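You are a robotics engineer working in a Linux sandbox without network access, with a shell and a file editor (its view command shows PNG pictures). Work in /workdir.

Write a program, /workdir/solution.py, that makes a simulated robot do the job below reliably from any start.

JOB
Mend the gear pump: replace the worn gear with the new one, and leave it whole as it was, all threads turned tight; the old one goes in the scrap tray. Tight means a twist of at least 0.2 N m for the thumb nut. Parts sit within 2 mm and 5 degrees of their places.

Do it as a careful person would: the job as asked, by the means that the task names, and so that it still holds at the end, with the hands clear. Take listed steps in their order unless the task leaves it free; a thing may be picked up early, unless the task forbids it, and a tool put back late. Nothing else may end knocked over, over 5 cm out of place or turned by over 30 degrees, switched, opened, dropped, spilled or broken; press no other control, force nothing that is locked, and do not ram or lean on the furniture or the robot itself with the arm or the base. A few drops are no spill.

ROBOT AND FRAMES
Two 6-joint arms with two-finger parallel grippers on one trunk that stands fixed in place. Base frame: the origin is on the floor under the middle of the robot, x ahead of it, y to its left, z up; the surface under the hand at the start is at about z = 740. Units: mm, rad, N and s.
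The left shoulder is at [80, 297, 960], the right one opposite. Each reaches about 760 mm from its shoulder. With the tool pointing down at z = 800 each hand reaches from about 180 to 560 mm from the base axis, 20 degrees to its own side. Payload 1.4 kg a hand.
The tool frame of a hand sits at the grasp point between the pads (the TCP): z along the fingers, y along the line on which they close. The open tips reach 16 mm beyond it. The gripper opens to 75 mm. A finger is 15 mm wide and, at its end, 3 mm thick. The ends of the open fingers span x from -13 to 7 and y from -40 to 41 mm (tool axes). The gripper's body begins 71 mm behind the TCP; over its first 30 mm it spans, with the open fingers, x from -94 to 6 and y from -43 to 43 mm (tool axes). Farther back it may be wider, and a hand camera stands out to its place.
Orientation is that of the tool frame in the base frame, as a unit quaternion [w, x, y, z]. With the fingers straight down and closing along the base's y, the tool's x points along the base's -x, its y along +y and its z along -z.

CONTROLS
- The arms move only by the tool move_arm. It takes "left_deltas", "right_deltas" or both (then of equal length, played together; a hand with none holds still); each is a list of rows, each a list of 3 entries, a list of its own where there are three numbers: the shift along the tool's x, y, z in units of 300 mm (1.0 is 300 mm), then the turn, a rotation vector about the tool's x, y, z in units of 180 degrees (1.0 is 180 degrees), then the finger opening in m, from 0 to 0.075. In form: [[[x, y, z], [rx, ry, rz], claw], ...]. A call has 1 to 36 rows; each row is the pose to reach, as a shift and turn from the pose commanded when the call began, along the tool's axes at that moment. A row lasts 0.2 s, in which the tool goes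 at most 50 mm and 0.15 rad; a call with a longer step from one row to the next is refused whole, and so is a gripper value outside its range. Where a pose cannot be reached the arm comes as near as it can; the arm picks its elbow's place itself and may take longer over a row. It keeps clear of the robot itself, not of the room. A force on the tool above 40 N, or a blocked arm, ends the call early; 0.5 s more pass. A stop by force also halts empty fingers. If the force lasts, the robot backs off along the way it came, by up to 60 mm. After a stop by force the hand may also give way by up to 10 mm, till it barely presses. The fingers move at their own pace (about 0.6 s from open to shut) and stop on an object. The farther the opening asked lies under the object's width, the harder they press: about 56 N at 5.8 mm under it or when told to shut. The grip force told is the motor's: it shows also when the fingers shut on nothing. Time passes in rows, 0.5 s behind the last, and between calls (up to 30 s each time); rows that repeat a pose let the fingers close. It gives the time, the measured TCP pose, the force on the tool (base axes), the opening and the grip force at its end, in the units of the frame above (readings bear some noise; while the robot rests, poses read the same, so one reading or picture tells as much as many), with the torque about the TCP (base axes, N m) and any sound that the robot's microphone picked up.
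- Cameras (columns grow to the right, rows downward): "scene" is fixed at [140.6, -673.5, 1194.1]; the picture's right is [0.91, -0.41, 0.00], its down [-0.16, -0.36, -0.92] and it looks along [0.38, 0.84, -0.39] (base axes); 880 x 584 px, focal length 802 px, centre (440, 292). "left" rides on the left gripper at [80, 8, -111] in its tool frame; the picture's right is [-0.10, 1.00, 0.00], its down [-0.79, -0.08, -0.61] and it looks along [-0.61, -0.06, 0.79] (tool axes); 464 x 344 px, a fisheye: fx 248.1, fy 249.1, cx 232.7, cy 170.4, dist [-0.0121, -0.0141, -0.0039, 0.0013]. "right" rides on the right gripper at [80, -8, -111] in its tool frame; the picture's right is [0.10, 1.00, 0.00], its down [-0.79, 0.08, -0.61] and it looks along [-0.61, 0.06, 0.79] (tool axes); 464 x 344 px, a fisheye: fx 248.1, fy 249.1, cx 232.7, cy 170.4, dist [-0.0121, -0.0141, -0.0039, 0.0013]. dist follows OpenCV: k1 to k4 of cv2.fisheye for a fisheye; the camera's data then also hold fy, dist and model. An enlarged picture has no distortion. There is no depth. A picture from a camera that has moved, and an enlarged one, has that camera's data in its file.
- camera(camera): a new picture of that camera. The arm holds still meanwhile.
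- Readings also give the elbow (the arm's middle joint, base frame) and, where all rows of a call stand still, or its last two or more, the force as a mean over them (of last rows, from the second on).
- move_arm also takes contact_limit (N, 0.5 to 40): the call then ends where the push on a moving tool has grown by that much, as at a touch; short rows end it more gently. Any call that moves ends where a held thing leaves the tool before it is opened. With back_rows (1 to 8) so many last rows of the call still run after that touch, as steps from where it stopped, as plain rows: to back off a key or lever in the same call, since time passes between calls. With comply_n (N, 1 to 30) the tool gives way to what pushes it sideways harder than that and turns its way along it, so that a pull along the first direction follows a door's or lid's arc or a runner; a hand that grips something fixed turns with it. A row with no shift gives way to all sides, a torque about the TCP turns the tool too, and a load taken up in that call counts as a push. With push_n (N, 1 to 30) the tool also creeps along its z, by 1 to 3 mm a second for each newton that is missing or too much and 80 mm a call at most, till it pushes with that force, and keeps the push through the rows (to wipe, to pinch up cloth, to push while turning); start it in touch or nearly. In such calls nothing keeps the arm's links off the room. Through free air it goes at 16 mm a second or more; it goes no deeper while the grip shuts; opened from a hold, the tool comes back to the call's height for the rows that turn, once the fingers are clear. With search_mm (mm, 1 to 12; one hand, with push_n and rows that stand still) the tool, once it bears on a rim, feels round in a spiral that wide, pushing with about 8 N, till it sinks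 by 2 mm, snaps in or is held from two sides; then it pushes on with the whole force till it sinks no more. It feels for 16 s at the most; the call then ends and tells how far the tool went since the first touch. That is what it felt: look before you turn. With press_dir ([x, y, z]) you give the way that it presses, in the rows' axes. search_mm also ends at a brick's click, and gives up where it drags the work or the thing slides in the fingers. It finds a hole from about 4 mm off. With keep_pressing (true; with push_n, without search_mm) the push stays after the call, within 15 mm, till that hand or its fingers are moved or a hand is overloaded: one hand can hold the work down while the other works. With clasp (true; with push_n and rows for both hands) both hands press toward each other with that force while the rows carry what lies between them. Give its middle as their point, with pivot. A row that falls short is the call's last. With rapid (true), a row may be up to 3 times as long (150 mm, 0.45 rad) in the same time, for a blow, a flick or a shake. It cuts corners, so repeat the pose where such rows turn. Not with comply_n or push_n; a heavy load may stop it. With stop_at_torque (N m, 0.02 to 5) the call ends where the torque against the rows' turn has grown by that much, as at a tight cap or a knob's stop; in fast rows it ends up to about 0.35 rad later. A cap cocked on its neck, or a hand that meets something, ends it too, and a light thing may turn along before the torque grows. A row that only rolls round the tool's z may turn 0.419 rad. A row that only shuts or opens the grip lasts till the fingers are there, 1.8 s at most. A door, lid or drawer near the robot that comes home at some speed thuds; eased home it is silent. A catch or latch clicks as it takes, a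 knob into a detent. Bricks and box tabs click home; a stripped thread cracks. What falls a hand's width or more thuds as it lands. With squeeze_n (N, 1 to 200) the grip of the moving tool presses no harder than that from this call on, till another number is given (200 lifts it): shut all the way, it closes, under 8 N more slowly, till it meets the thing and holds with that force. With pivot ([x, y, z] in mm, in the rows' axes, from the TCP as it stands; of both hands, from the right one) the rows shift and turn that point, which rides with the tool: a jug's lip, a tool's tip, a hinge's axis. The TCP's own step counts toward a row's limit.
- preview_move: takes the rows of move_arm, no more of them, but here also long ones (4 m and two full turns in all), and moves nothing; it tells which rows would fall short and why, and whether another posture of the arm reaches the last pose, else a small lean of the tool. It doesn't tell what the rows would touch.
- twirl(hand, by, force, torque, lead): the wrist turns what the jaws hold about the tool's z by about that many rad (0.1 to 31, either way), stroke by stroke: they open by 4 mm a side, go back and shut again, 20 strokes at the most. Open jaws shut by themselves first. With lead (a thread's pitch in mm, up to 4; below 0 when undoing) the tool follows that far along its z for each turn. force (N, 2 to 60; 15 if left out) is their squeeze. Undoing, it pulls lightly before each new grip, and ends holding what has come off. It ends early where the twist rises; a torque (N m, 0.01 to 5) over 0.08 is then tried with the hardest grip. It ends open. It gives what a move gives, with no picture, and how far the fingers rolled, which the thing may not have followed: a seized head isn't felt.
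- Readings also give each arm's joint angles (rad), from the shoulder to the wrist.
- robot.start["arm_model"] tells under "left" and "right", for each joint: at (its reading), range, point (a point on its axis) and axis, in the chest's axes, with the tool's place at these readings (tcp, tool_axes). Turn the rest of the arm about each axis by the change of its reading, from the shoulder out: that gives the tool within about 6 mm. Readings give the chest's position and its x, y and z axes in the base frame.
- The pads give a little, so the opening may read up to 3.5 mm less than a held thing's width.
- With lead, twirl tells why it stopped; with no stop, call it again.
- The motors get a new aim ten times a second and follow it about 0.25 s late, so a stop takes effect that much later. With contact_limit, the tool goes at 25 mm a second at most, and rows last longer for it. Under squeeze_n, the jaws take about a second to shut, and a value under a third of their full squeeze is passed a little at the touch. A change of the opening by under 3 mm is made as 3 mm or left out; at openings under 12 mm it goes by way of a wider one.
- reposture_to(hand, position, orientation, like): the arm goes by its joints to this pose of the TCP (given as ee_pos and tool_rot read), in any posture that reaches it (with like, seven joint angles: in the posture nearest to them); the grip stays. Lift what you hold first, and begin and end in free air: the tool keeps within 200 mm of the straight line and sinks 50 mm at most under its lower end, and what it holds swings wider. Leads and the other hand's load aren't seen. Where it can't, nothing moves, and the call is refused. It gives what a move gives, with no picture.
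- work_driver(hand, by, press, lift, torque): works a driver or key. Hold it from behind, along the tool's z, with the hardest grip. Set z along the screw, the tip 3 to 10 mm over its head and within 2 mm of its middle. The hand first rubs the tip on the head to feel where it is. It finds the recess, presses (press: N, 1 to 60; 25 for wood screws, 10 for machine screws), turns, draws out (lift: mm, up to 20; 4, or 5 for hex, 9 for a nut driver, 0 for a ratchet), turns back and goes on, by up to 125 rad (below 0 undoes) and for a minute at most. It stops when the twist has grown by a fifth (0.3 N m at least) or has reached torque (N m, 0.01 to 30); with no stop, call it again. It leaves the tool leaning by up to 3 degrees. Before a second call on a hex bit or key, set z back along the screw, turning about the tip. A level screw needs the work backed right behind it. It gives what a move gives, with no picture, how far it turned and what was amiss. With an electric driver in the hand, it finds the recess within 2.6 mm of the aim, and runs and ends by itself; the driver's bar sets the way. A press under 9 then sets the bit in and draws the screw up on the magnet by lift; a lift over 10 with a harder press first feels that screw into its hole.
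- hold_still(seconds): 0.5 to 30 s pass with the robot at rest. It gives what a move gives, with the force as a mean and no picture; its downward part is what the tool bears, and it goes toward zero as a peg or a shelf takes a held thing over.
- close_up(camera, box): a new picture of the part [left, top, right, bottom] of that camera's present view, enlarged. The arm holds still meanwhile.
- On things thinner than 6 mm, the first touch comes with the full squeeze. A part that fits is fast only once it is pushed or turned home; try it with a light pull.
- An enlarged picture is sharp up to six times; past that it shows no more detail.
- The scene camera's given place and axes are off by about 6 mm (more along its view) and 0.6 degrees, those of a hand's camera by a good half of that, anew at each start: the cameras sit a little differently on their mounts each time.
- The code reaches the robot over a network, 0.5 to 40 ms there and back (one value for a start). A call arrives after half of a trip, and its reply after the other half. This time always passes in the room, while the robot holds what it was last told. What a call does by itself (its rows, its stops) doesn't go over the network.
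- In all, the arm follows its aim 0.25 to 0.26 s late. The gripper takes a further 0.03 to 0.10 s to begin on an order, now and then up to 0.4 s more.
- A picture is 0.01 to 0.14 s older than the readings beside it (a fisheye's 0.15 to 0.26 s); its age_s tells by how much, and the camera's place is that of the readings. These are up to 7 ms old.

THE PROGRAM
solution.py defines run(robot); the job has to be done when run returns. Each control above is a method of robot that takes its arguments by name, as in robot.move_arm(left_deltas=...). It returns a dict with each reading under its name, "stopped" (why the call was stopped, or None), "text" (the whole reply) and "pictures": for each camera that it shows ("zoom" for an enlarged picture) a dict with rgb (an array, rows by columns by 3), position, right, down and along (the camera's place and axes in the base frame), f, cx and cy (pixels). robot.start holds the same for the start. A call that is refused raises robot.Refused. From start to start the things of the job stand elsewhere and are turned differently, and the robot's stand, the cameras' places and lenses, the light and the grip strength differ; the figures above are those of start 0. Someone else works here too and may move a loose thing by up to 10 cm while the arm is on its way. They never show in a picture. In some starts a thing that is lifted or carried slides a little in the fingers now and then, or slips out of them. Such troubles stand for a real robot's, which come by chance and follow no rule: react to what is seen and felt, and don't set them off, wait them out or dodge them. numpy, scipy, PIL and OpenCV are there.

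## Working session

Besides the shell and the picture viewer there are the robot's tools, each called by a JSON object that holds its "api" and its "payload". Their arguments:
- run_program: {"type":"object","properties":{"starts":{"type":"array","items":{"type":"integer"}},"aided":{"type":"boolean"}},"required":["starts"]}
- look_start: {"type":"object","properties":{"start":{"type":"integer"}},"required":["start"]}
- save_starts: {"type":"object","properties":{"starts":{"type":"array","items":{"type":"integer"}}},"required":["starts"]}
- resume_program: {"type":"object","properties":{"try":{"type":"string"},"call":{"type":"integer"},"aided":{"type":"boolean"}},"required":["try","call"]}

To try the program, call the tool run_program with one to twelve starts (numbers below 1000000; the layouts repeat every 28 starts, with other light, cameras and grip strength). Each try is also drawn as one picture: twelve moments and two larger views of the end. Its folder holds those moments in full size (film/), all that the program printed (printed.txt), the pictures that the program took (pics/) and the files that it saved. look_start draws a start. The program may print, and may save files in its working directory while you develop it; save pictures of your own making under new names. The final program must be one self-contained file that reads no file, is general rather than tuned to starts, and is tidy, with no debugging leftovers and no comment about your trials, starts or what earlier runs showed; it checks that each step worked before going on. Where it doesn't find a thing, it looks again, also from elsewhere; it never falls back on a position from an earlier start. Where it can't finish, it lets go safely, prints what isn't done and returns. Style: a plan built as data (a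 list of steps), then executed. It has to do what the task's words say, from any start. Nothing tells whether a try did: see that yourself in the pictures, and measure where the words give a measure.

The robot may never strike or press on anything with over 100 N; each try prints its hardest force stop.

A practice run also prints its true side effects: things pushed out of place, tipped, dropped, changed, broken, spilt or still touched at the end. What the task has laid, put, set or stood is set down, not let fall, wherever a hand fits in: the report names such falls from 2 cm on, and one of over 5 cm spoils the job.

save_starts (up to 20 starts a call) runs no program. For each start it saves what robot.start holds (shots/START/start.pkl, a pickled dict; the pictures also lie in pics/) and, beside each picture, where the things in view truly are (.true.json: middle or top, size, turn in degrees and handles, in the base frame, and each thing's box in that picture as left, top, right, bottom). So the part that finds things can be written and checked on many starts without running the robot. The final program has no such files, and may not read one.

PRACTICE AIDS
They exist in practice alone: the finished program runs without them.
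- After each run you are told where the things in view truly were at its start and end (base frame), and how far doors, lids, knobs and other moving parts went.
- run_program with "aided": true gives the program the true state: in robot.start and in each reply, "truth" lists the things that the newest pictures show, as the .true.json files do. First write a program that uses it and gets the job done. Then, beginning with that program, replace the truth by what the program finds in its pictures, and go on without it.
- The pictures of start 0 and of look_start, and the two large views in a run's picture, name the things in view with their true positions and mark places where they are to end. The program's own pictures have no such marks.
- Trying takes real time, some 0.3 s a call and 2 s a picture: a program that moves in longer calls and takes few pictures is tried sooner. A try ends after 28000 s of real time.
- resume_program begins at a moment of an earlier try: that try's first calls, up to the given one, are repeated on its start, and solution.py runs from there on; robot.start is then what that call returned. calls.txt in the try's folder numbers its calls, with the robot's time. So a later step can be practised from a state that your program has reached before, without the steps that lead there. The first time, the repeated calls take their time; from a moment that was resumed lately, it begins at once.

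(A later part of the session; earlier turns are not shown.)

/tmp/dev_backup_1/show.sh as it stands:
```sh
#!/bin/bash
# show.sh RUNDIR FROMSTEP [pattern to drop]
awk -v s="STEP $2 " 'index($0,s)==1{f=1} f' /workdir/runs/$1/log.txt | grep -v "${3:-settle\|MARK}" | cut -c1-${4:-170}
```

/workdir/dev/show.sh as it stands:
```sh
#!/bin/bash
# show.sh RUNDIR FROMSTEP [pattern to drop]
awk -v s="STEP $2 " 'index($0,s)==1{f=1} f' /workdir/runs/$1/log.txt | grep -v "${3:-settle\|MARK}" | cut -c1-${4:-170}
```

{"api": "run_program", "payload": {"starts": [100,101,102,103,104,105,106,107]}}

```text
start 100: the program ran to its end; ended at 1331 s after 727 calls; force stops 4, the hardest at 43 N; side effects: gp worn gear on the floor; gp steel gear is still touched; gp worn gear was dropped, not set down; picture: runs/030_start100/film.png
truly, at the start (base frame, mm): new gear middle [549.0, 27.0, 768.0], turned -121.0 degrees; beige wear plate middle [438.0, 180.0, 786.0], turned -90.0 degrees; pump cover middle [438.0, 180.0, 801.0], turned -90.0 degrees; thumb nut middle [411.0, 226.0, 810.0], turned -90.0 degrees; thumb nut middle [465.0, 226.0, 810.0], turned -90.0 degrees; thumb nut middle [411.0, 134.0, 810.0], turned -90.0 degrees; thumb nut middle [465.0, 134.0, 810.0], turned -90.0 degrees; scrap top [538.0, -200.0, 744.0], turned -90.0 degrees; gear holder middle [418.0, -40.0, 749.0], turned -90.0 degrees; scrap tray middle [538.0, -200.0, 754.0], turned -90.0 degrees
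truly, at the end (base frame, mm): steel gear middle [438.0, 198.0, 778.0], turned -28.0 degrees; new gear middle [549.0, 27.0, 768.0], turned -121.0 degrees; beige wear plate middle [486.0, 431.0, 744.0], turned 18.0 degrees; pump cover middle [331.0, 549.0, 751.0], turned 48.0 degrees; thumb nut middle [432.0, 330.0, 752.0], turned -152.0 degrees; thumb nut middle [371.0, 453.0, 752.0], turned -57.0 degrees; thumb nut middle [390.0, 379.0, 751.0], turned -118.0 degrees; thumb nut middle [366.0, 320.0, 752.0], turned -144.0 degrees; scrap top [538.0, -200.0, 744.0], turned -90.0 degrees; gear holder middle [418.0, -40.0, 749.0], turned -90.0 degrees; leaflet middle [709.0, 99.0, 873.0], turned -88.0 degrees; green lead middle [358.0, -538.0, 743.0]; green plug middle [477.0, -512.0, 747.0], turned -90.0 degrees; green plug middle [477.0, -564.0, 747.0], turned -90.0 degrees; yellow plug middle [474.0, -616.0, 747.0], turned -90.0 degrees; scrap tray middle [538.0, -200.0, 754.0], turned -90.0 degrees
While trying to take off thumb nut 1: the thumb nut slipped out of the fingers.
While trying to take off thumb nut 3: the thumb nut slipped out of the fingers.
While trying to take off the cover: the cover slipped out of the fingers.
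While trying to take off the wear plate: the wear plate slipped out of the fingers.
While trying to take out the worn gear: the worn gear slipped out of the fingers.
While trying to take out the worn gear: the left arm stopped in row 1 (left hand): the force on the tool passed its limit at 40 N (the readings are from after the stop); the commanded pose is now the measured one.
While trying to take out the worn gear: the left arm stopped in row 1 (left hand): the force on the tool passed its limit at 43 N (the readings are from after the stop); the commanded pose is now the measured one.
While trying to take out the worn gear: the fingers missed the worn gear.
While trying to take out the worn gear: the left arm stopped in row 1 (left hand): the force on the tool passed its limit at 40 N (the readings are from after the stop); the commanded pose is now the measured one.
While trying to take out the worn gear: the left arm stopped in row 1 (left hand): the force on the tool passed its limit at 40 N (the readings are from after the stop); the commanded pose is now the measured one.
FAILED at 11

start 101: the program ran to its end; ended at 1146 s after 547 calls; force stops 0; side effects: none; picture: runs/030_start101/film.png
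truly, at the start (base frame, mm): new gear middle [571.0, 81.0, 768.0], turned 83.0 degrees; beige wear plate middle [488.0, 230.0, 786.0], turned -90.0 degrees; pump cover middle [488.0, 230.0, 801.0], turned -90.0 degrees; thumb nut middle [461.0, 276.0, 810.0], turned -90.0 degrees; thumb nut middle [515.0, 276.0, 810.0], turned -90.0 degrees; thumb nut middle [461.0, 184.0, 810.0], turned -90.0 degrees; thumb nut middle [515.0, 184.0, 810.0], turned -90.0 degrees; scrap top [588.0, -150.0, 744.0], turned -90.0 degrees; gear holder middle [468.0, 10.0, 749.0], turned -90.0 degrees; scrap tray middle [588.0, -150.0, 754.0], turned -90.0 degrees
truly, at the end (base frame, mm): steel gear middle [488.0, 248.0, 778.0], turned -90.0 degrees; new gear middle [571.0, 81.0, 768.0], turned 83.0 degrees; beige wear plate middle [499.0, 254.0, 804.0], turned -59.0 degrees; pump cover middle [359.0, 50.0, 751.0], turned -33.0 degrees; thumb nut middle [383.0, 372.0, 752.0], turned -138.0 degrees; thumb nut middle [457.0, 434.0, 752.0], turned -142.0 degrees; thumb nut middle [426.0, 395.0, 751.0], turned -110.0 degrees; thumb nut middle [386.0, 437.0, 752.0], turned 44.0 degrees; worn gear middle [488.0, 212.0, 778.0], turned -75.0 degrees; scrap top [588.0, -150.0, 744.0], turned -90.0 degrees; gear holder middle [468.0, 10.0, 749.0], turned -90.0 degrees; green lead middle [409.0, -488.0, 743.0]; leaflet middle [736.0, 166.0, 873.0], turned -93.0 degrees; green plug middle [527.0, -462.0, 747.0], turned -90.0 degrees; green plug middle [527.0, -514.0, 747.0], turned -90.0 degrees; yellow plug middle [524.0, -566.0, 747.0], turned -90.0 degrees
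While trying to take off thumb nut 2: the thumb nut slipped out of the fingers.
While trying to take off thumb nut 4: the thumb nut slipped out of the fingers.
While trying to take off thumb nut 4: the thumb nut slipped out of the fingers.
While trying to take off the cover: the cover slipped out of the fingers.
While trying to take off the wear plate: the wear plate slipped out of the fingers.
While trying to take off the wear plate: the wear plate lies where it can't be gripped.
While trying to take off the wear plate: the wear plate lies where it can't be gripped.
While trying to take off the wear plate: the wear plate lies where it can't be gripped.
While trying to take off the wear plate: the wear plate lies where it can't be gripped.
While trying to take off the wear plate: the wear plate lies where it can't be gripped.
FAILED at 9

start 102: the program ran to its end; ended at 1475 s after 874 calls; force stops 0; side effects: none; picture: runs/030_start102/film.png
truly, at the start (base frame, mm): new gear middle [612.0, -96.0, 759.0], turned -142.0 degrees; beige wear plate middle [538.0, 130.0, 786.0], turned -90.0 degrees; pump cover middle [538.0, 130.0, 801.0], turned -90.0 degrees; thumb nut middle [511.0, 176.0, 810.0], turned -90.0 degrees; thumb nut middle [565.0, 176.0, 810.0], turned -90.0 degrees; thumb nut middle [511.0, 84.0, 810.0], turned -90.0 degrees; thumb nut middle [565.0, 84.0, 810.0], turned -90.0 degrees; scrap top [638.0, -250.0, 744.0], turned -90.0 degrees; gear holder middle [528.0, -96.0, 749.0], turned -79.0 degrees
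truly, at the end (base frame, mm): steel gear middle [538.0, 148.0, 778.0], turned -92.0 degrees; new gear middle [469.0, 405.0, 768.0], turned -93.0 degrees; beige wear plate middle [579.0, 298.0, 744.0], turned 0.0 degrees; pump cover middle [435.0, 523.0, 751.0], turned 30.0 degrees; thumb nut middle [414.0, 330.0, 752.0], turned -148.0 degrees; thumb nut middle [490.0, 334.0, 752.0], turned -63.0 degrees; thumb nut middle [382.0, 208.0, 752.0], turned -88.0 degrees; thumb nut middle [465.0, 276.0, 752.0], turned -94.0 degrees; worn gear middle [538.0, 115.0, 791.0], turned -7.0 degrees; scrap top [638.0, -250.0, 744.0], turned -90.0 degrees; gear holder middle [528.0, -96.0, 749.0], turned -79.0 degrees; scrap tray middle [638.0, -250.0, 754.0], turned -90.0 degrees; green lead middle [458.0, -588.0, 743.0]; green plug middle [577.0, -562.0, 747.0], turned -90.0 degrees; green plug middle [577.0, -614.0, 747.0], turned -90.0 degrees
While trying to stand the new gear up within reach: the fingers missed the new gear.
While trying to stand the new gear up within reach: the new gear has moved.
While trying to take off thumb nut 1: the thumb nut slipped out of the fingers.
While trying to take off thumb nut 1: the thumb nut lies where it can't be gripped.
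While trying to take off thumb nut 1: the thumb nut did not come up.
While trying to take off thumb nut 1: the thumb nut did not come up.
While trying to take off thumb nut 2: the fingers missed the thumb nut.
While trying to take out the worn gear: the worn gear slipped out of the fingers.
While trying to put the worn gear in the scrap tray: the worn gear was not seen where it had been.
While trying to put the worn gear in the scrap tray: the fingers missed the worn gear.
While trying to put the worn gear in the scrap tray: the worn gear lies where it can't be gripped.
While trying to put the worn gear in the scrap tray: neither arm can bring the worn gear to its place.
While trying to put the worn gear in the scrap tray: neither arm can bring the worn gear to its place.
While trying to put the worn gear in the scrap tray: neither arm can bring the worn gear to its place.
FAILED at 12

start 103: the program ran to its end; ended at 1614 s after 955 calls; force stops 0; side effects: gp nut2 on the floor; gp worn gear was dropped, not set down; picture: runs/030_start103/film.png
truly, at the start (base frame, mm): new gear middle [501.0, 140.0, 768.0], turned -162.0 degrees; beige wear plate middle [438.0, 280.0, 786.0], turned -90.0 degrees; pump cover middle [438.0, 280.0, 801.0], turned -90.0 degrees; thumb nut middle [411.0, 326.0, 810.0], turned -90.0 degrees; thumb nut middle [465.0, 326.0, 810.0], turned -90.0 degrees; thumb nut middle [411.0, 234.0, 810.0], turned -90.0 degrees; thumb nut middle [465.0, 234.0, 810.0], turned -90.0 degrees; scrap top [538.0, -100.0, 744.0], turned -90.0 degrees; gear holder middle [418.0, 60.0, 749.0], turned -90.0 degrees; scrap tray middle [538.0, -100.0, 754.0], turned -90.0 degrees
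truly, at the end (base frame, mm): 
While trying to take off thumb nut 1: the thumb nut slipped out of the fingers.
While trying to take off thumb nut 1: the thumb nut did not come up.
While trying to take off thumb nut 1: the thumb nut did not come up.
While trying to take off thumb nut 1: the thumb nut did not come up.
While trying to take off thumb nut 1: the thumb nut did not come up.
While trying to take off thumb nut 2: the thumb nut slipped out of the fingers.
While trying to take off thumb nut 4: the thumb nut slipped out of the fingers.
While trying to take off the wear plate: the wear plate slipped out of the fingers.
While trying to take out the worn gear: the worn gear slipped out of the fingers.
While trying to put the worn gear in the scrap tray: something lies where the worn gear was to go.
While trying to put the worn gear in the scrap tray: the worn gear was not seen where it had been.
While trying to put the worn gear in the scrap tray: the worn gear was not seen where it had been.
While trying to put the worn gear in the scrap tray: the left arm stopped in row 5 (left hand): the arm was blocked (arm near the robot's body); the commanded pose is now the measured one.
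While trying to put the worn gear in the scrap tray: the worn gear slipped out of the fingers.

start 104: the program ran to its end; ended at 1023 s after 537 calls; force stops 0; side effects: none; picture: runs/030_start104/film.png
truly, at the start (base frame, mm): new gear middle [386.0, 133.0, 768.0], turned -87.0 degrees; beige wear plate middle [488.0, 230.0, 786.0], turned -90.0 degrees; pump cover middle [488.0, 230.0, 801.0], turned -90.0 degrees; thumb nut middle [461.0, 276.0, 810.0], turned -90.0 degrees; thumb nut middle [515.0, 276.0, 810.0], turned -90.0 degrees; thumb nut middle [461.0, 184.0, 810.0], turned -90.0 degrees; thumb nut middle [515.0, 184.0, 810.0], turned -90.0 degrees; scrap top [588.0, -150.0, 744.0], turned -90.0 degrees; gear holder middle [468.0, 10.0, 749.0], turned -90.0 degrees; scrap tray middle [588.0, -150.0, 754.0], turned -90.0 degrees; leaflet middle [713.0, 161.0, 873.0], turned -90.0 degrees
truly, at the end (base frame, mm): steel gear middle [488.0, 248.0, 778.0], turned -87.0 degrees; new gear middle [386.0, 133.0, 768.0], turned -87.0 degrees; beige wear plate middle [488.0, 230.0, 786.0], turned -90.0 degrees; pump cover middle [399.0, 555.0, 751.0], turned 29.0 degrees; thumb nut middle [375.0, 288.0, 752.0], turned -7.0 degrees; thumb nut middle [379.0, 437.0, 752.0], turned -98.0 degrees; thumb nut middle [428.0, 395.0, 752.0], turned -134.0 degrees; thumb nut middle [457.0, 437.0, 752.0], turned 18.0 degrees; worn gear middle [488.0, 212.0, 778.0], turned -77.0 degrees; scrap top [588.0, -150.0, 744.0], turned -90.0 degrees; leaflet middle [713.0, 161.0, 873.0], turned -90.0 degrees; gear holder middle [468.0, 10.0, 749.0], turned -90.0 degrees; green lead middle [409.0, -488.0, 743.0]; green plug middle [527.0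, -462.0, 747.0], turned -90.0 degrees; green plug middle [527.0, -514.0, 747.0], turned -90.0 degrees; yellow plug middle [524.0, -566.0, 747.0], turned -90.0 degrees
While trying to take off thumb nut 2: the thumb nut slipped out of the fingers.
While trying to take off thumb nut 3: the thumb nut slipped out of the fingers.
While trying to take off thumb nut 4: the thumb nut slipped out of the fingers.
While trying to take off the wear plate: the fingers missed the wear plate.
While trying to take off the wear plate: the fingers missed the wear plate.
While trying to take off the wear plate: the fingers missed the wear plate.
While trying to take off the wear plate: the fingers missed the wear plate.
While trying to take off the wear plate: the fingers missed the wear plate.
While trying to take off the wear plate: the fingers missed the wear plate.
FAILED at 9

start 105: the program ran to its end; ended at 367 s after 240 calls; force stops 0; side effects: gp nut2 on the floor; gp nut3 is still touched; picture: runs/030_start105/film.png
truly, at the start (base frame, mm): new gear middle [521.0, -256.0, 768.0], turned 71.0 degrees; beige wear plate middle [488.0, 130.0, 786.0], turned -90.0 degrees; pump cover middle [488.0, 130.0, 801.0], turned -90.0 degrees; thumb nut middle [461.0, 176.0, 810.0], turned -90.0 degrees; thumb nut middle [515.0, 176.0, 810.0], turned -90.0 degrees; thumb nut middle [461.0, 84.0, 810.0], turned -90.0 degrees; thumb nut middle [515.0, 84.0, 810.0], turned -90.0 degrees; scrap top [581.0, -98.0, 744.0], turned 109.0 degrees; gear holder middle [468.0, -90.0, 749.0], turned -90.0 degrees; scrap tray middle [581.0, -98.0, 754.0], turned 109.0 degrees
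truly, at the end (base frame, mm): new gear middle [368.0, -126.0, 768.0], turned 86.0 degrees; beige wear plate middle [488.0, 130.0, 786.0], turned -90.0 degrees; pump cover middle [488.0, 130.0, 801.0], turned -90.0 degrees; thumb nut middle [461.0, 176.0, 810.0], turned -90.0 degrees; thumb nut middle [515.0, 176.0, 810.0], turned -90.0 degrees; thumb nut middle [227.0, 437.0, 12.0], turned -64.0 degrees; thumb nut middle [515.0, 84.0, 810.0], turned -90.0 degrees; scrap top [581.0, -98.0, 744.0], turned 109.0 degrees; scrap tray middle [581.0, -98.0, 754.0], turned 109.0 degrees; gear holder middle [468.0, -90.0, 749.0], turned -90.0 degrees; leaflet middle [766.0, 40.0, 873.0], turned -90.0 degrees; green lead middle [409.0, -588.0, 743.0]; green plug middle [527.0, -562.0, 747.0], turned -90.0 degrees; green plug middle [527.0, -614.0, 747.0], turned -90.0 degrees; yellow plug middle [524.0, -666.0, 747.0], turned -90.0 degrees; leaflet middle [979.0, 80.0, 873.0], turned 90.0 degrees
While trying to take off thumb nut 1: the thumb nut slipped out of the fingers.
While trying to take off thumb nut 2: the fingers missed the thumb nut.
While trying to take off thumb nut 2: the fingers missed the thumb nut.
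While trying to take off thumb nut 2: the fingers missed the thumb nut.
While trying to take off thumb nut 2: the fingers missed the thumb nut.
While trying to take off thumb nut 2: the fingers missed the thumb nut.
While trying to take off thumb nut 2: the fingers missed the thumb nut.
FAILED at 5

start 106: the program ran to its end; ended at 1017 s after 563 calls; force stops 0; side effects: pump leaflet is still touched; picture: runs/030_start106/film.png
truly, at the start (base frame, mm): new gear middle [434.0, -24.0, 759.0], turned 75.0 degrees; beige wear plate middle [538.0, 130.0, 786.0], turned -90.0 degrees; pump cover middle [538.0, 130.0, 801.0], turned -90.0 degrees; thumb nut middle [511.0, 176.0, 810.0], turned -90.0 degrees; thumb nut middle [565.0, 176.0, 810.0], turned -90.0 degrees; thumb nut middle [511.0, 84.0, 810.0], turned -90.0 degrees; thumb nut middle [565.0, 84.0, 810.0], turned -90.0 degrees; scrap top [638.0, -250.0, 744.0], turned -90.0 degrees; gear holder middle [489.0, -84.0, 749.0], turned -128.0 degrees
truly, at the end (base frame, mm): new gear middle [426.0, 292.0, 768.0], turned 47.0 degrees; beige wear plate middle [538.0, 130.0, 786.0], turned -90.0 degrees; pump cover middle [538.0, 130.0, 801.0], turned -90.0 degrees; thumb nut middle [423.0, 177.0, 751.0], turned -70.0 degrees; thumb nut middle [504.0, 284.0, 752.0], turned 176.0 degrees; thumb nut middle [480.0, 365.0, 752.0], turned -128.0 degrees; thumb nut middle [637.0, 336.0, 751.0], turned -16.0 degrees; scrap top [638.0, -250.0, 744.0], turned -90.0 degrees; leaflet middle [726.0, 83.0, 873.0], turned -98.0 degrees; gear holder middle [489.0, -84.0, 749.0], turned -128.0 degrees; green lead middle [458.0, -588.0, 743.0]; leaflet middle [1029.0, 80.0, 873.0],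 turned 90.0 degrees; scrap tray middle [638.0, -250.0, 754.0], turned -90.0 degrees; green plug middle [577.0, -562.0, 747.0], turned -90.0 degrees; green plug middle [577.0, -614.0, 747.0], turned -90.0 degrees
While trying to take off thumb nut 2: the thumb nut slipped out of the fingers.
While trying to take off thumb nut 3: the thumb nut slipped out of the fingers.
While trying to take off thumb nut 3: the thumb nut did not come up.
While trying to take off thumb nut 4: the thumb nut slipped out of the fingers.
While trying to take off the cover: the cover was not seen where it had been.
While trying to take off the cover: the cover was not seen where it had been.
While trying to take off the cover: the cover was not seen where it had been.
While trying to take off the cover: the cover was not seen where it had been.
While trying to take off the cover: the cover was not seen where it had been.
While trying to take off the cover: the cover was not seen where it had been.
FAILED at 8

start 107: the program ran to its end; ended at 1151 s after 609 calls; force stops 1, the hardest at 40 N; side effects: gp worn gear is still touched; gp worn gear was dropped, not set down; picture: runs/030_start107/film.png
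truly, at the start (base frame, mm): new gear middle [464.0, -16.0, 765.0], turned 11.0 degrees; beige wear plate middle [438.0, 180.0, 786.0], turned -90.0 degrees; pump cover middle [438.0, 180.0, 801.0], turned -90.0 degrees; thumb nut middle [411.0, 226.0, 810.0], turned -90.0 degrees; thumb nut middle [465.0, 226.0, 810.0], turned -90.0 degrees; thumb nut middle [411.0, 134.0, 810.0], turned -90.0 degrees; thumb nut middle [465.0, 134.0, 810.0], turned -90.0 degrees; scrap top [538.0, -200.0, 744.0], turned -90.0 degrees; gear holder middle [391.0, -36.0, 749.0], turned -119.0 degrees; leaflet middle [638.0, 159.0, 873.0], turned -80.0 degrees; scrap tray middle [538.0, -200.0, 754.0], turned -90.0 degrees
truly, at the end (base frame, mm): steel gear middle [438.0, 198.0, 778.0], turned -36.0 degrees; new gear middle [449.0, 399.0, 768.0], turned 93.0 degrees; beige wear plate middle [303.0, 45.0, 744.0], turned -46.0 degrees; pump cover middle [352.0, 544.0, 751.0], turned 45.0 degrees; thumb nut middle [397.0, 324.0, 752.0], turned -55.0 degrees; thumb nut middle [341.0, 373.0, 752.0], turned 113.0 degrees; thumb nut middle [324.0, 272.0, 751.0], turned 90.0 degrees; thumb nut middle [364.0, 431.0, 752.0], turned -29.0 degrees; worn gear middle [39.0, 169.0, 71.0], turned -150.0 degrees; scrap top [538.0, -200.0, 744.0], turned -90.0 degrees; scrap tray middle [538.0, -200.0, 754.0], turned -90.0 degrees; gear holder middle [391.0, -36.0, 749.0], turned -119.0 degrees; green plug middle [477.0, -512.0, 747.0], turned -90.0 degrees; green lead middle [358.0, -538.0, 743.0]; green plug middle [477.0, -564.0, 747.0], turned -90.0 degrees; yellow plug middle [474.0, -616.0, 747.0], turned -90.0 degrees
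While trying to take off thumb nut 1: the thumb nut slipped out of the fingers.
While trying to take off thumb nut 2: the thumb nut slipped out of the fingers.
While trying to take off thumb nut 3: the thumb nut slipped out of the fingers.
While trying to take off thumb nut 4: the thumb nut slipped out of the fingers.
While trying to take out the worn gear: the worn gear slipped out of the fingers.
While trying to take out the worn gear: the left arm stopped in row 1 (left hand): the force on the tool passed its limit at 40 N (the readings are from after the stop); the commanded pose is now the measured one.
While trying to put the worn gear in the scrap tray: neither arm can bring the worn gear to its place.
While trying to put the worn gear in the scrap tray: neither arm can bring the worn gear to its place.
While trying to put the worn gear in the scrap tray: neither arm can bring the worn gear to its place.
While trying to put the worn gear in the scrap tray: neither arm can bring the worn gear to its place.
While trying to put the worn gear in the scrap tray: neither arm can bring the worn gear to its place.
While trying to put the worn gear in the scrap tray: neither arm can bring the worn gear to its place.
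FAILED at 12
```

```bash
cd /workdir/runs; for s in 100 101 102 103 104 105 106 107; do echo "=== $s"; grep "DROPS\|SLIP\|fallen\|relay\|TROUBLE\|True.*tilt [1-9][0-9]" 030_start$s/log.txt | grep -v "new gear\|slipped out" | cut -c1-150 | uniq | head -34; done
```

```text
=== 100
DROPS {4: 6, 6: 7, 8: 7, 9: 3, 11: 6}
   SLIP thumb nut at [400.65 206.26 835.22] since 210.2 from [413.16 131.54 804.09] call 94
  fallen thumb nut 0.56 575 at [356.39 250.82 745.33] tilt 179
  relay thumb nut by left to [372. 380. 740.] 108 cost 3.25 [-59.99  45.  ] (7, 15, 5, False, 20) goal pitch -16.0
  look thumb nut True 0.83 123/133 at [357.77 251.3  765.09] tilt 179 yaw 106
  look thumb nut True 0.83 121/123 at [357.21 251.08 765.02] tilt 179 yaw 117
  look thumb nut True 0.73 143/142 at [402.53 373.72 749.75] tilt 72 yaw 155
   SLIP thumb nut at [461.62 266.85 790.78] since 340.5 from [469.92 223.89 804.1 ] call 258
  fallen thumb nut 0.62 533 at [462.05 315.96 756.73] tilt 1
  relay thumb nut by left to [372. 452. 740.] 0 cost 0.57 [ 0. 10.] (19.5, 25, 8, False, 20) goal pitch 10.0
  relay cover by left to [332. 552. 740.] 0 cost 1.43 [-90.01  10.  ] (18.5, 26, 8.5, False, 20) goal pitch 10.0
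   SLIP cover at [424.72 269.   840.01] since 9.3 from [443.42 178.17 790.  ] call 390
  fallen cover 0.51 1449 at [414.19 278.56 751.85] tilt 5
  relay cover by left to [332. 552. 740.] 0 cost 1.03 [ 3.72 10.  ] (18.5, 26, 8.5, False, 20) goal pitch 10.0
  relay wear plate by left to [488. 432. 740.] 0 cost 1.49 [-89.9  10. ] (5.5, 56, 3.5, False, 20) goal pitch 10.0
   SLIP wear plate at [447.76 193.38 826.59] since 8.2 from [443.74 178.6  782.  ] call 459
  fallen wear plate 0.58 1364 at [449.34 204.46 809.71] tilt 8
  relay wear plate by left to [488. 432. 740.] 0 cost 1.51 [-87.43  10.  ] (5.5, 56, 3.5, False, 20) goal pitch 10.0
  relay worn gear by left to [304.  80. 740.] 0 cost 0.66 [-15.01  10.  ] (46, 12, 11, False, 20) goal pitch 10.0
   SLIP worn gear at [414.24 142.67 827.6 ] since 9.1 from [443.85 161.22 751.  ] call 528
  fallen worn gear 0.31 944 at [423.77 179.06 784.12] tilt 100
  look worn gear True 0.52 271/309 at [446.53 189.04 790.4 ] tilt 100 yaw 12
  relay worn gear by left to [304. 124. 740.] 90 cost 1.91 [ 0. 15.] (21, 41, 10, False, 20) goal pitch 5.0
TROUBLE the left arm stopped in row 1 (left hand): the force on the tool passed its limit at 40 N (the readings are from after the stop); the commande
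  fallen worn gear 0.31 970 at [422.19 182.56 787.04] tilt 101
  look worn gear True 0.55 276/296 at [444.57 183.69 794.12] tilt 101 yaw 22
  relay worn gear by left to [304. 404. 740.] 38 cost 3.56 [ 1.49 45.  ] (21, 41, 10, False, 20) goal pitch -18.0
TROUBLE the left arm stopped in row 1 (left hand): the force on the tool passed its limit at 43 N (the readings are from after the stop); the commande
  fallen worn gear 0.30 1012 at [421.97 182.52 784.67] tilt 98
  look worn gear True 0.54 282/311 at [444.88 189.48 789.91] tilt 100 yaw 5
  relay worn gear by left to [304. 124. 740.] 90 cost 1.84 [ 0.92 15.  ] (21, 41, 10, False, 20) goal pitch 7.0
TROUBLE the fingers missed the worn gear
  fallen worn gear 0.31 1031 at [421.58 181.18 784.04] tilt 99
  look worn gear True 0.53 288/308 at [443.77 180.09 793.02] tilt 101 yaw 15
=== 101
DROPS {5: 7, 7: 1, 8: 4, 9: 3}
   SLIP thumb nut at [494.92 276.77 834.84] since 378.9 from [519.58 180.93 804.1 ] call 152
  fallen thumb nut 0.56 568 at [504.59 352.14 744.4 ] tilt 179
  relay thumb nut by left to [388. 436. 740.] 180 cost 0.73 [15.01 10.  ] (7, 15, 5, False, 20) goal pitch 9.0
  look thumb nut True 0.81 128/135 at [499.7 351.5 767. ] tilt 180 yaw -100
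  look thumb nut True 0.79 147/147 at [499.31 351.43 767.26] tilt 180 yaw -120
  look thumb nut True 0.79 129/129 at [388.16 436.28 767.33] tilt 180 yaw 148
   SLIP thumb nut at [466.24 273.96 829.54] since 338.8 from [465.23 273.47 804.1 ] call 307
  fallen thumb nut 0.53 545 at [464.94 272.05 821.83] tilt 2
  relay thumb nut by left to [376. 328. 740.] 0 cost 0.61 [-0. 10.] (19.5, 25, 8, False, 20) goal pitch 10.0
   SLIP thumb nut at [422.13 298.74 795.6 ] since 7.9 from [464.16 270.29 805.54] call 345
  fallen thumb nut 0.33 577 at [446.1  214.8  774.11] tilt 90
  look thumb nut True 0.77 143/142 at [389.56 368.22 767.11] tilt 180 yaw -93
  relay cover by left to [360.  44. 740.] 0 cost 1.57 [-91.56  10.  ] (18.5, 26, 8.5, False, 20) goal pitch 10.0
   SLIP cover at [474.   193.62 831.65] since 8.8 from [491.45 223.97 790.  ] call 390
  fallen cover 0.49 1554 at [476.83 198.56 815.77] tilt 8
  relay cover by left to [360.  44. 740.] 0 cost 1.60 [-79.87  15.  ] (18.5, 26, 8.5, False, 20) goal pitch 15.0
  relay wear plate by left to [400. 548. 740.] 0 cost 1.58 [-91.62  10.  ] (5.5, 56, 3.5, False, 20) goal pitch 10.0
   SLIP wear plate at [488.31 245.15 828.2 ] since 9.2 from [491.45 224.28 782.  ] call 460
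  fallen wear plate 0.52 1369 at [502.49 247.94 804.49] tilt 44
TROUBLE the wear plate lies where it can't be gripped
  fallen wear plate 0.51 1366 at [502.06 248.27 804.62] tilt 44
TROUBLE the wear plate lies where it can't be gripped
  fallen wear plate 0.52 1369 at [501.92 248.21 804.53] tilt 44
TROUBLE the wear plate lies where it can't be gripped
  fallen wear plate 0.52 1369 at [501.64 248.21 804.54] tilt 44
TROUBLE the wear plate lies where it can't be gripped
  fallen wear plate 0.53 1370 at [501.38 248.1  804.55] tilt 44
TROUBLE the wear plate lies where it can't be gripped
=== 102
DROPS {4: 8, 11: 4, 12: 11}
   SLIP thumb nut at [485.37 182.94 836.37] since 172.9 from [505.6   83.93 804.09] call 238
  fallen thumb nut 0.35 563 at [505.75 176.76 816.81] tilt 142
  look thumb nut True 0.52 137/133 at [491.79 175.53 837.21] tilt 143 yaw 58
TROUBLE the thumb nut lies where it can't be gripped
  fallen thumb nut 0.66 541 at [505.84 177.33 815.74] tilt 2
  relay thumb nut by left to [428. 316. 740.] 0 cost 0.71 [-15.01  15.  ] (19.5, 25, 8, False, 20) goal pitch 17.0
TROUBLE the thumb nut did not come up
  fallen thumb nut 0.68 538 at [505.87 177.16 815.85] tilt 2
  relay thumb nut by left to [428. 316. 740.] 0 cost 0.72 [-15.01  15.  ] (19.5, 25, 8, False, 20) goal pitch 17.0
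TROUBLE the thumb nut did not come up
  fallen thumb nut 0.13 314 at [581.93 178.22 793.37] tilt 57
TROUBLE the fingers missed the thumb nut
  relay cover by left to [432. 528. 740.] 0 cost 2.02 [-90.24  20.  ] (18.5, 26, 8.5, False, 20) goal pitch 20.0
  relay wear plate by left to [576. 300. 740.] 0 cost 1.92 [-90.13  20.  ] (5.5, 56, 3.5, False, 20) goal pitch 20.0
  relay worn gear by left to [396.  60. 740.] 0 cost 0.94 [-15.01  20.  ] (46, 12, 11, False, 20) goal pitch 20.0
   SLIP worn gear at [519.4  102.66 824.69] since 9.0 from [533.26 112.15 751.  ] call 707
  fallen worn gear 0.27 672 at [527.2  119.47 776.47] tilt 124
  look worn gear True 0.65 218/312 at [719.99 277.25 777.53] tilt 130 yaw 172
  relay worn gear by left to [396.  64. 740.] 90 cost 2.72 [-22.29  45.  ] (21, 41, 10, False, 20) goal pitch 5.0
TROUBLE the worn gear was not seen where it had been
  fallen worn gear 0.38 1238 at [672.4  281.42 767.02] tilt 43
  look worn gear True 0.54 310/309 at [654.76 288.41 751.68] tilt 43 yaw 4
  relay worn gear by left to [396.  20. 740.] 38 cost 3.14 [-26.3  40. ] (46, 12, 11, False, 20) goal pitch 45.0
TROUBLE the fingers missed the worn gear
  fallen worn gear 0.47 1171 at [691.72 273.06 763.45] tilt 49
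TROUBLE the worn gear lies where it can't be gripped
  look worn gear True 0.53 283/283 at [711.67 -61.46 782.37] tilt 131 yaw -170
TROUBLE neither arm can bring the worn gear to its place
=== 103
DROPS {5: 5, 7: 4, 9: 6, 11: 7}
   SLIP thumb nut at [395.32 299.42 840.11] since 212.2 from [407.21 235.9  804.09] call 92
  fallen thumb nut 0.52 508 at [407.69 328.79 815.6 ] tilt 2
  relay thumb nut by left to [364. 432. 740.] 0 cost 0.58 [ 0. 10.] (19.5, 25, 8, False, 20) goal pitch 11.0
TROUBLE the thumb nut did not come up
  fallen thumb nut 0.62 518 at [460.78 236.83 816.17] tilt 0
  relay thumb nut by left to [364. 432. 740.] 0 cost 0.59 [-0. 10.] (19.5, 25, 8, False, 20) goal pitch 10.0
TROUBLE the thumb nut did not come up
  fallen thumb nut 0.66 538 at [460.36 236.44 816.12] tilt 0
  relay thumb nut by left to [364. 432. 740.] 0 cost 0.59 [ 0. 10.] (19.5, 25, 8, False, 20) goal pitch 10.0
TROUBLE the thumb nut did not come up
  fallen thumb nut 0.28 514 at [386.54 284.57 775.65] tilt 94
  look thumb nut True 0.62 135/165 at [405.05 282.7  775.09] tilt 88 yaw 1
  relay thumb nut by left to [364. 432. 740.] 71 cost 1.58 [ 6.3 30. ] (19.5, 25, 8, False, 20) goal pitch 7.0
  look thumb nut True 0.50 127/137 at [398.71 282.62 769.43] tilt 91 yaw 3
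  look thumb nut True 0.59 105/125 at [398.4  282.22 768.03] tilt 92 yaw -0
TROUBLE the thumb nut did not come up
  fallen thumb nut 0.40 571 at [460.18 235.72 819.03] tilt 179
  look thumb nut True 0.50 167/167 at [679.66 -38.38 749.89] tilt 73 yaw -124
   SLIP thumb nut at [437.34 283.17 834.46] since 198.8 from [460.2  235.57 804.1 ] call 315
  fallen thumb nut 0.51 552 at [437.32 281.72 830.06] tilt 1
  relay thumb nut by left to [368. 436. 740.] 0 cost 0.59 [-0. 10.] (19.5, 25, 8, False, 20) goal pitch 10.0
   SLIP thumb nut at [400.52 363.48 826.07] since 336.2 from [407.3  329.37 804.1 ] call 471
  fallen thumb nut 0.38 549 at [340.46 317.23 751.9 ] tilt 92
  look thumb nut True 0.64 122/122 at [328.65 305.73 754.96] tilt 88 yaw 38
  relay cover by left to [324. 536. 740.] 0 cost 1.62 [-90.7  10. ] (18.5, 26, 8.5, False, 20) goal pitch 10.0
  relay wear plate by left to [308.  72. 740.] 0 cost 1.61 [-90.53  10.  ] (5.5, 56, 3.5, False, 20) goal pitch 10.0
   SLIP wear plate at [398.75 215.7  829.88] since 10.1 from [434.59 281.64 782.  ] call 544
  fallen wear plate 0.53 1370 at [312.8  199.03 743.31] tilt 0
  relay wear plate by left to [308.  72. 740.] 0 cost 1.87 [-63.88  10.  ] (5.5, 56, 3.5, False, 20) goal pitch 10.0
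  relay worn gear by left to [320. -68. 740.] 0 cost 0.72 [15.01 15.  ] (46, 12, 11, False, 20) goal pitch 15.0
   SLIP worn gear at [418.25 206.27 826.72] since 9.4 from [434.58 262.75 751.  ] call 615
  fallen worn gear 0.27 1125 at [413.36 302.47 795.37] tilt 93
  look worn gear True 0.63 235/226 at [476.29 187.88 761.08] tilt 90 yaw -94
=== 104
DROPS {7: 3, 9: 7, 12: 18}
   SLIP thumb nut at [526.43 183.61 811.73] since 329.5 from [520.68 189.31 801.04] call 140
  look thumb nut True 0.53 167/166 at [695.97 -35.25 749.52] tilt 81 yaw -104
   SLIP thumb nut at [523.45 291.26 811.25] since 603.2 from [519.35 285.94 804.08] call 257
  fallen thumb nut 0.61 524 at [519.4  284.43 821.72] tilt 1
  relay thumb nut by left to [380. 440. 740.] 0 cost 0.69 [-0. 15.] (19.5, 25, 8, False, 20) goal pitch 15.0
   SLIP thumb nut at [459.82 300.89 827.44] since 174.8 from [464.61 281.68 804.09] call 381
  fallen thumb nut 0.67 438 at [456.63 313.4  762.71] tilt 2
  relay thumb nut by left to [372. 284. 740.] 0 cost 1.04 [-75.  10.] (19.5, 25, 8, False, 20) goal pitch 11.0
  relay cover by left to [396. 552. 740.] 0 cost 1.63 [-89.61  10.  ] (18.5, 26, 8.5, False, 20) goal pitch 10.0
  relay wear plate by left to [360.  16. 740.] 0 cost 1.58 [-89.55  10.  ] (5.5, 56, 3.5, False, 20) goal pitch 10.0
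TROUBLE the fingers missed the wear plate
  relay wear plate by left to [360.  16. 740.] 0 cost 1.58 [-89.55  10.  ] (5.5, 56, 3.5, False, 20) goal pitch 10.0
TROUBLE the fingers missed the wear plate
  relay wear plate by left to [360.  16. 740.] 0 cost 1.58 [-89.5  10. ] (5.5, 56, 3.5, False, 20) goal pitch 10.0
TROUBLE the fingers missed the wear plate
  relay wear plate by left to [360.  16. 740.] 0 cost 1.58 [-89.55  10.  ] (5.5, 56, 3.5, False, 20) goal pitch 10.0
TROUBLE the fingers missed the wear plate
  relay wear plate by left to [360.  16. 740.] 0 cost 1.58 [-89.5  10. ] (5.5, 56, 3.5, False, 20) goal pitch 10.0
TROUBLE the fingers missed the wear plate
  relay wear plate by left to [360.  16. 740.] 0 cost 1.57 [-89.5  10. ] (5.5, 56, 3.5, False, 20) goal pitch 10.0
TROUBLE the fingers missed the wear plate
=== 105
DROPS {4: 5, 6: 4, 9: 5, 11: 2, 12: 22}
   SLIP thumb nut at [456.66 134.67 835.01] since 271.1 from [468.61  85.85 804.1 ] call 143
  fallen thumb nut 0.38 458 at [526.43 178.64 812.42] tilt 144
  look thumb nut True 0.50 161/163 at [272.71 -43.73 755.15] tilt 100 yaw 0
TROUBLE the fingers missed the thumb nut
=== 106
DROPS {5: 8, 6: 2, 7: 7, 8: 3, 9: 4, 11: 2, 12: 17}
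   SLIP thumb nut at [530.3  197.89 834.68] since 374.0 from [561.57  88.63 804.11] call 278
  fallen thumb nut 0.18 455 at [496.02 122.66 768.78] tilt 157
  look thumb nut True 0.70 135/141 at [632.7  354.95 749.9 ] tilt 71 yaw -101
   SLIP thumb nut at [547.67 197.4  829.94] since 592.9 from [562.72 183.75 804.23] call 395
  fallen thumb nut 0.49 460 at [508.36 183.4  815.25] tilt 4
  relay thumb nut by left to [416. 208. 740.] 0 cost 0.75 [-0. 10.] (19.5, 25, 8, False, 20) goal pitch 13.0
TROUBLE the thumb nut did not come up
  fallen thumb nut 0.31 221 at [517.06 184.17 802.91] tilt 142
  look thumb nut True 0.68 144/143 at [500.14 290.52 765.9 ] tilt 180 yaw 174
   SLIP thumb nut at [477.93 167.57 816.86] since 191.1 from [509.29 183.43 804.17] call 520
  fallen thumb nut 0.40 514 at [415.45 185.36 750.93] tilt 73
  look thumb nut True 0.51 153/154 at [708.01 -54.51 755.81] tilt 95 yaw 74
  relay cover by left to [448. 488. 740.] 0 cost 2.11 [-89.73  20.  ] (18.5, 26, 8.5, False, 20) goal pitch 20.0
TROUBLE the cover was not seen where it had been
  relay cover by left to [448. 488. 740.] 0 cost 2.11 [-89.73  20.  ] (18.5, 26, 8.5, False, 20) goal pitch 20.0
TROUBLE the cover was not seen where it had been
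  relay cover by left to [448. 488. 740.] 0 cost 2.11 [-89.73  20.  ] (18.5, 26, 8.5, False, 20) goal pitch 20.0
TROUBLE the cover was not seen where it had been
  relay cover by left to [448. 488. 740.] 0 cost 2.11 [-89.73  20.  ] (18.5, 26, 8.5, False, 20) goal pitch 20.0
TROUBLE the cover was not seen where it had been
  relay cover by left to [448. 488. 740.] 0 cost 2.11 [-89.73  20.  ] (18.5, 26, 8.5, False, 20) goal pitch 20.0
TROUBLE the cover was not seen where it had been
  relay cover by left to [448. 488. 740.] 0 cost 2.11 [-89.73  20.  ] (18.5, 26, 8.5, False, 20) goal pitch 20.0
TROUBLE the cover was not seen where it had been
=== 107
DROPS {4: 5, 5: 5, 11: 6}
   SLIP thumb nut at [397.27 186.35 840.43] since 176.8 from [408.14 135.24 804.09] call 125
  fallen thumb nut 0.41 504 at [317.84 278.6  751.5 ] tilt 72
  look thumb nut True 0.64 160/160 at [334.58 260.77 749.32] tilt 71 yaw 129
   SLIP thumb nut at [441.21 183.1  832.21] since 363.9 from [465.63 135.9  804.1 ] call 201
  fallen thumb nut 0.63 547 at [441.32 184.87 830.1 ] tilt 1
  relay thumb nut by left to [364. 440. 740.] 0 cost 0.61 [-15.01  10.  ] (19.5, 25, 8, False, 20) goal pitch 10.0
   SLIP thumb nut at [420.16 276.52 799.27] since 176.0 from [465.79 228.72 804.1 ] call 299
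  fallen thumb nut 0.61 470 at [418.25 307.73 751.98] tilt 72
  relay thumb nut by left to [336. 372. 740.] 0 cost 3.71 [-22.4  40. ] (19.5, 25, 8, False, 20) goal pitch -32.0
  look thumb nut True 0.81 112/112 at [432.72 301.48 747.78] tilt 71 yaw 11
  look thumb nut True 0.87 94/92 at [430.72 300.95 747.06] tilt 68 yaw 7
   SLIP thumb nut at [412.18 228.08 824.26] since 171.9 from [411.82 229.31 804.09] call 396
  fallen thumb nut 0.70 530 at [411.52 229.18 821.65] tilt 1
  relay thumb nut by left to [396. 328. 740.] 0 cost 0.59 [-0. 10.] (19.5, 25, 8, False, 20) goal pitch 10.0
  relay cover by left to [348. 552. 740.] 0 cost 1.42 [-89.67  10.  ] (18.5, 26, 8.5, False, 20) goal pitch 10.0
  relay wear plate by left to [304.  44. 740.] 0 cost 1.41 [-89.55  10.  ] (5.5, 56, 3.5, False, 20) goal pitch 10.0
  relay worn gear by left to [300. 176. 740.] 0 cost 0.68 [-15.01  10.  ] (46, 12, 11, False, 20) goal pitch 10.0
   SLIP worn gear at [405.23 169.16 814.65] since 9.0 from [439.84 166.24 751.  ] call 523
  fallen worn gear 0.32 985 at [419.14 183.79 784.39] tilt 96
  look worn gear True 0.55 280/309 at [442.85 192.59 785.37] tilt 96 yaw 13
  relay worn gear by left to [300. 176. 740.] 38 cost 3.57 [ 0.86 45.  ] (21, 41, 10, False, 20) goal pitch -13.0
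TROUBLE the left arm stopped in row 1 (left hand): the force on the tool passed its limit at 40 N (the readings are from after the stop); the commande
  fallen worn gear 0.29 1093 at [418.26 210.03 792.31] tilt 94
  look worn gear True 0.50 297/312 at [720.25 -16.73 741.9 ] tilt 31 yaw 28
TROUBLE neither arm can bring the worn gear to its place
```

```bash
cd /workdir/dev; ./show.sh 030_start104 9 "MARK" | head -24; echo; ./show.sh 030_start105 5 "MARK" | head -22; echo;  ./show.sh 030_start106 8 "MARK" | head -12; grep "sight" ../runs/030_start106/log.txt | tail -32 | cut -c1-70
```

```text
STEP 9 take off the wear plate call 459 t 937.3
  relay wear plate by left to [360.  16. 740.] 0 cost 1.58 [-89.55  10.  ] (5.5, 56, 3.5, False, 20) goal pitch 10.0
  sight 0.68 715 corr [ 0.   0.1  0.1  0.1 -0.  -0. ]
    settle 0 True [-1.5 -1.2 -3.8  0.2  0.7 -0.4] trim [ 0.6  1.1 -1.2 -0.  -0.1  0.1]
  sight 0.67 708 corr [ 0.1 -0.2  0.1  0.  -0.  -0. ]
    settle 0 True [-1.7 -1.4 -3.8  0.1  0.7 -0.3] trim [ 0.6  1.1 -1.2 -0.  -0.1  0.1]
    settle 1 True [-0.1 -0.8 -0.3  0.   0.2  0.1] trim [-0.3  0.8 -3.7  0.1  0.3 -0.1]
  closed on wear plate w 10.5 F [0.7 0.6 0.5] [ 0.    0.07 -0.03]
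TROUBLE the fingers missed the wear plate
  relay wear plate by left to [360.  16. 740.] 0 cost 1.58 [-89.55  10.  ] (5.5, 56, 3.5, False, 20) goal pitch 10.0
  sight 0.67 705 corr [ 0.1 -0.3 -0.1  0.1 -0.  -0.1]
    settle 0 True [-0.9 -0.5 -1.4 -0.1  0.2  0. ] trim [-0.3  0.8 -3.7  0.1  0.3 -0.1]
  sight 0.66 707 corr [-0.  -0.  -0.1 -0.1  0.   0.1]
    settle 0 True [-0.6 -0.3 -0.2 -0.1 -0.1 -0. ] trim [-0.3  0.8 -3.7  0.1  0.3 -0.1]
    settle 1 True [ 0.2 -0.7  0.2 -0.1  0.1 -0. ] trim [-0.6 -0.6 -4.   0.1  0.4 -0.3]
  closed on wear plate w 10.3 F [ 1.5 -0.5 -0.4] [-0.04 -0.05 -0.09]
TROUBLE the fingers missed the wear plate
  relay wear plate by left to [360.  16. 740.] 0 cost 1.58 [-89.5  10. ] (5.5, 56, 3.5, False, 20) goal pitch 10.0
  sight 0.69 703 corr [-0.1  0.2 -0.3 -0.   0.   0. ]
    settle 0 True [ 0.4  1.  -1.7 -0.2  0.1  0.2] trim [-0.6 -0.6 -4.   0.1  0.4 -0.3]
  sight 0.68 701 corr [ 0.2  0.2  0.3 -0.  -0.1  0.1]
    settle 0 True [ 1.4  0.  -0.6 -0.2 -0.2  0. ] trim [-0.6 -0.6 -4.   0.1  0.4 -0.3]
    settle 0 True [ 0.   0.3  0.2 -0.2  0.2  0. ] trim [-0.6 -0.6 -4.   0.1  0.4 -0.3]
  closed on wear plate w 0.0 F [-2.   0.   0.2] [-0.04  0.    0.  ]

STEP 5 take off thumb nut 2 call 169 t 301.1
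sweep [  15.  -104.8   55.2]
   STOP left left hand out of reach, approached as far as the arm can: row 7 (row 7: joint 4 at its end (1 is at the shoulder); short by 12.0 mm and 0.14 rad)
  sight 0.60 1036 corr [ 0.2  1.  -1.2  0.5 -0.3 -0. ]
    settle 5 False [ 29.1 -59.4 -31.5  -7.7  -7.8 -40. ] trim [ 15.  -23.1 -16.4  -3.7  -3.5 -19.4]
    settle 5 False [ -0.5 -54.5  -9.2  -3.9  -3.9 -20.5] trim [ 26.9 -60.1 -29.6  -7.4  -7.2 -38.8]
  closed on thumb nut w 0.0 F [-0.1  0.2  0.6] [-0.02  0.03  0.01]
TROUBLE the fingers missed the thumb nut
sweep [ 15.   -99.89  50.11]
  sight 0.63 1060 corr [-2.3 -1.5 -0.7  0.3  0.4 -0. ]
   STOP left left hand out of reach, approached as far as the arm can: row 1 (row 1: joint 4 at its end (1 is at the shoulder); short by 14.0 mm and 0.052 rad)
    settle 3 True [0. 0. 0. 0. 0. 0.] trim [ 19.3 -94.3 -31.1  -9.6  -9.7 -50.3]
   STOP left left hand out of reach, approached as far as the arm can: row 1 (row 1: joint 4 at its end (1 is at the shoulder); short by 9.0 mm and 0.035 rad)
    settle 1 True [0. 0. 0. 0. 0. 0.] trim [   8.8 -108.3  -32.4  -10.1  -10.   -54.1]
  closed on thumb nut w 0.0 F [-12.8   4.7  -0.6] [-0.01 -0.08 -0.03]
TROUBLE the fingers missed the thumb nut
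sweep [ 15.   -99.87  50.13]
   STOP left left hand out of reach, approached as far as the arm can: row 2 (row 2: joint 4 at its end (1 is at the shoulder); short by 5.0 mm and 0.0 rad)
   STOP left left hand out of reach, approached as far as the arm can: row 1 (row 1: joint 4 at its end (1 is at the shoulder); short by 22.0 mm and 0.035 rad)
  sight 0.59 1051 corr [ 5.8  1.4  1.8 -0.  -0.6  0.7]
   STOP left left hand out of reach, approached as far as the arm can: row 2 (row 2: joint 4 at its end (1 is at the shoulder); short by 21.0 mm and 0.07 rad)
    settle 0 True [0. 0. 0. 0. 0. 0.] trim [   8.8 -108.3  -32.4  -10.1  -10.   -54.1]

STEP 8 take off the cover call 545 t 995.3
  relay cover by left to [448. 488. 740.] 0 cost 2.11 [-89.73  20.  ] (18.5, 26, 8.5, False, 20) goal pitch 20.0
  sight FAILED 0.41 592
  sight FAILED 0.41 590
TROUBLE the cover was not seen where it had been
  relay cover by left to [448. 488. 740.] 0 cost 2.11 [-89.73  20.  ] (18.5, 26, 8.5, False, 20) goal pitch 20.0
  sight FAILED 0.41 589
  sight FAILED 0.41 587
TROUBLE the cover was not seen where it had been
  relay cover by left to [448. 488. 740.] 0 cost 2.11 [-89.73  20.  ] (18.5, 26, 8.5, False, 20) goal pitch 20.0
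  sight FAILED 0.42 587
  sight FAILED 0.42 586
  sight 0.57 1000 corr [ 0.4 -0.6  1.  -0.2 -0.1 -0.3]
  sight 0.60 1021 corr [ 0.3 -0.1  0.6 -0.  -0.3  0. ]
  sight 0.59 1078 corr [ 1.9  3.4 -1.7 -0.2  0.1  0.5]
  sight 0.59 853 corr [ 0.6 -2.8  0.7  0.1 -0.3 -0.3]
  sight 0.54 988 corr [ 0.3  0.7 -1.7 -0.1 -0.2  0.1]
  sight 0.50 930 corr [-1.4  2.3  1.2  0.1  0.6 -0.2]
  sight 0.55 938 corr [-0.7 -0.8  0.6  0.3 -0.1  0.1]
  sight 0.52 892 corr [-3.4  2.6 -4.5  0.   1.2 -0. ]
  sight 0.53 889 corr [ 0.9 -0.7 -0.1 -0.2 -0.3 -0. ]
  sight 0.52 829 corr [ 2.2 -1.7  2.9 -0.1 -0.8 -0. ]
  sight 0.56 774 corr [0.1 1.2 0.8 0.  0.1 0.1]
  sight 0.54 925 corr [ 0.6  1.  -0.1  0.2  0.  -0.1]
  sight 0.58 922 corr [-0.1 -1.2  0.8  0.2 -0.2  0. ]
  sight 0.50 880 corr [ 1.8  1.6 -1.3 -0.4 -0.1  0.1]
  sight 0.55 857 corr [ 1.3 -2.8  0.9 -0.1 -0.3 -0.2]
  sight 0.60 895 corr [-0.9  0.3  0.2  0.5  0.2  0.3]
  sight 0.51 885 corr [-1.8  2.9  0.3 -0.   0.5  0.1]
  sight 0.60 876 corr [-0.8 -2.  -0.5  0.2 -0.4 -0.4]
  sight 0.52 880 corr [-3.1  1.3 -2.1 -0.2  0.8 -0.2]
  sight 0.52 880 corr [-0.6 -0.8 -0.2 -0.2  0.  -0.1]
  sight FAILED 0.41 592
  sight FAILED 0.41 590
  sight FAILED 0.41 589
  sight FAILED 0.41 587
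  sight FAILED 0.42 587
  sight FAILED 0.42 586
  sight FAILED 0.41 586
  sight FAILED 0.41 586
  sight FAILED 0.41 586
  sight FAILED 0.41 585
  sight FAILED 0.42 585
  sight FAILED 0.42 585
```

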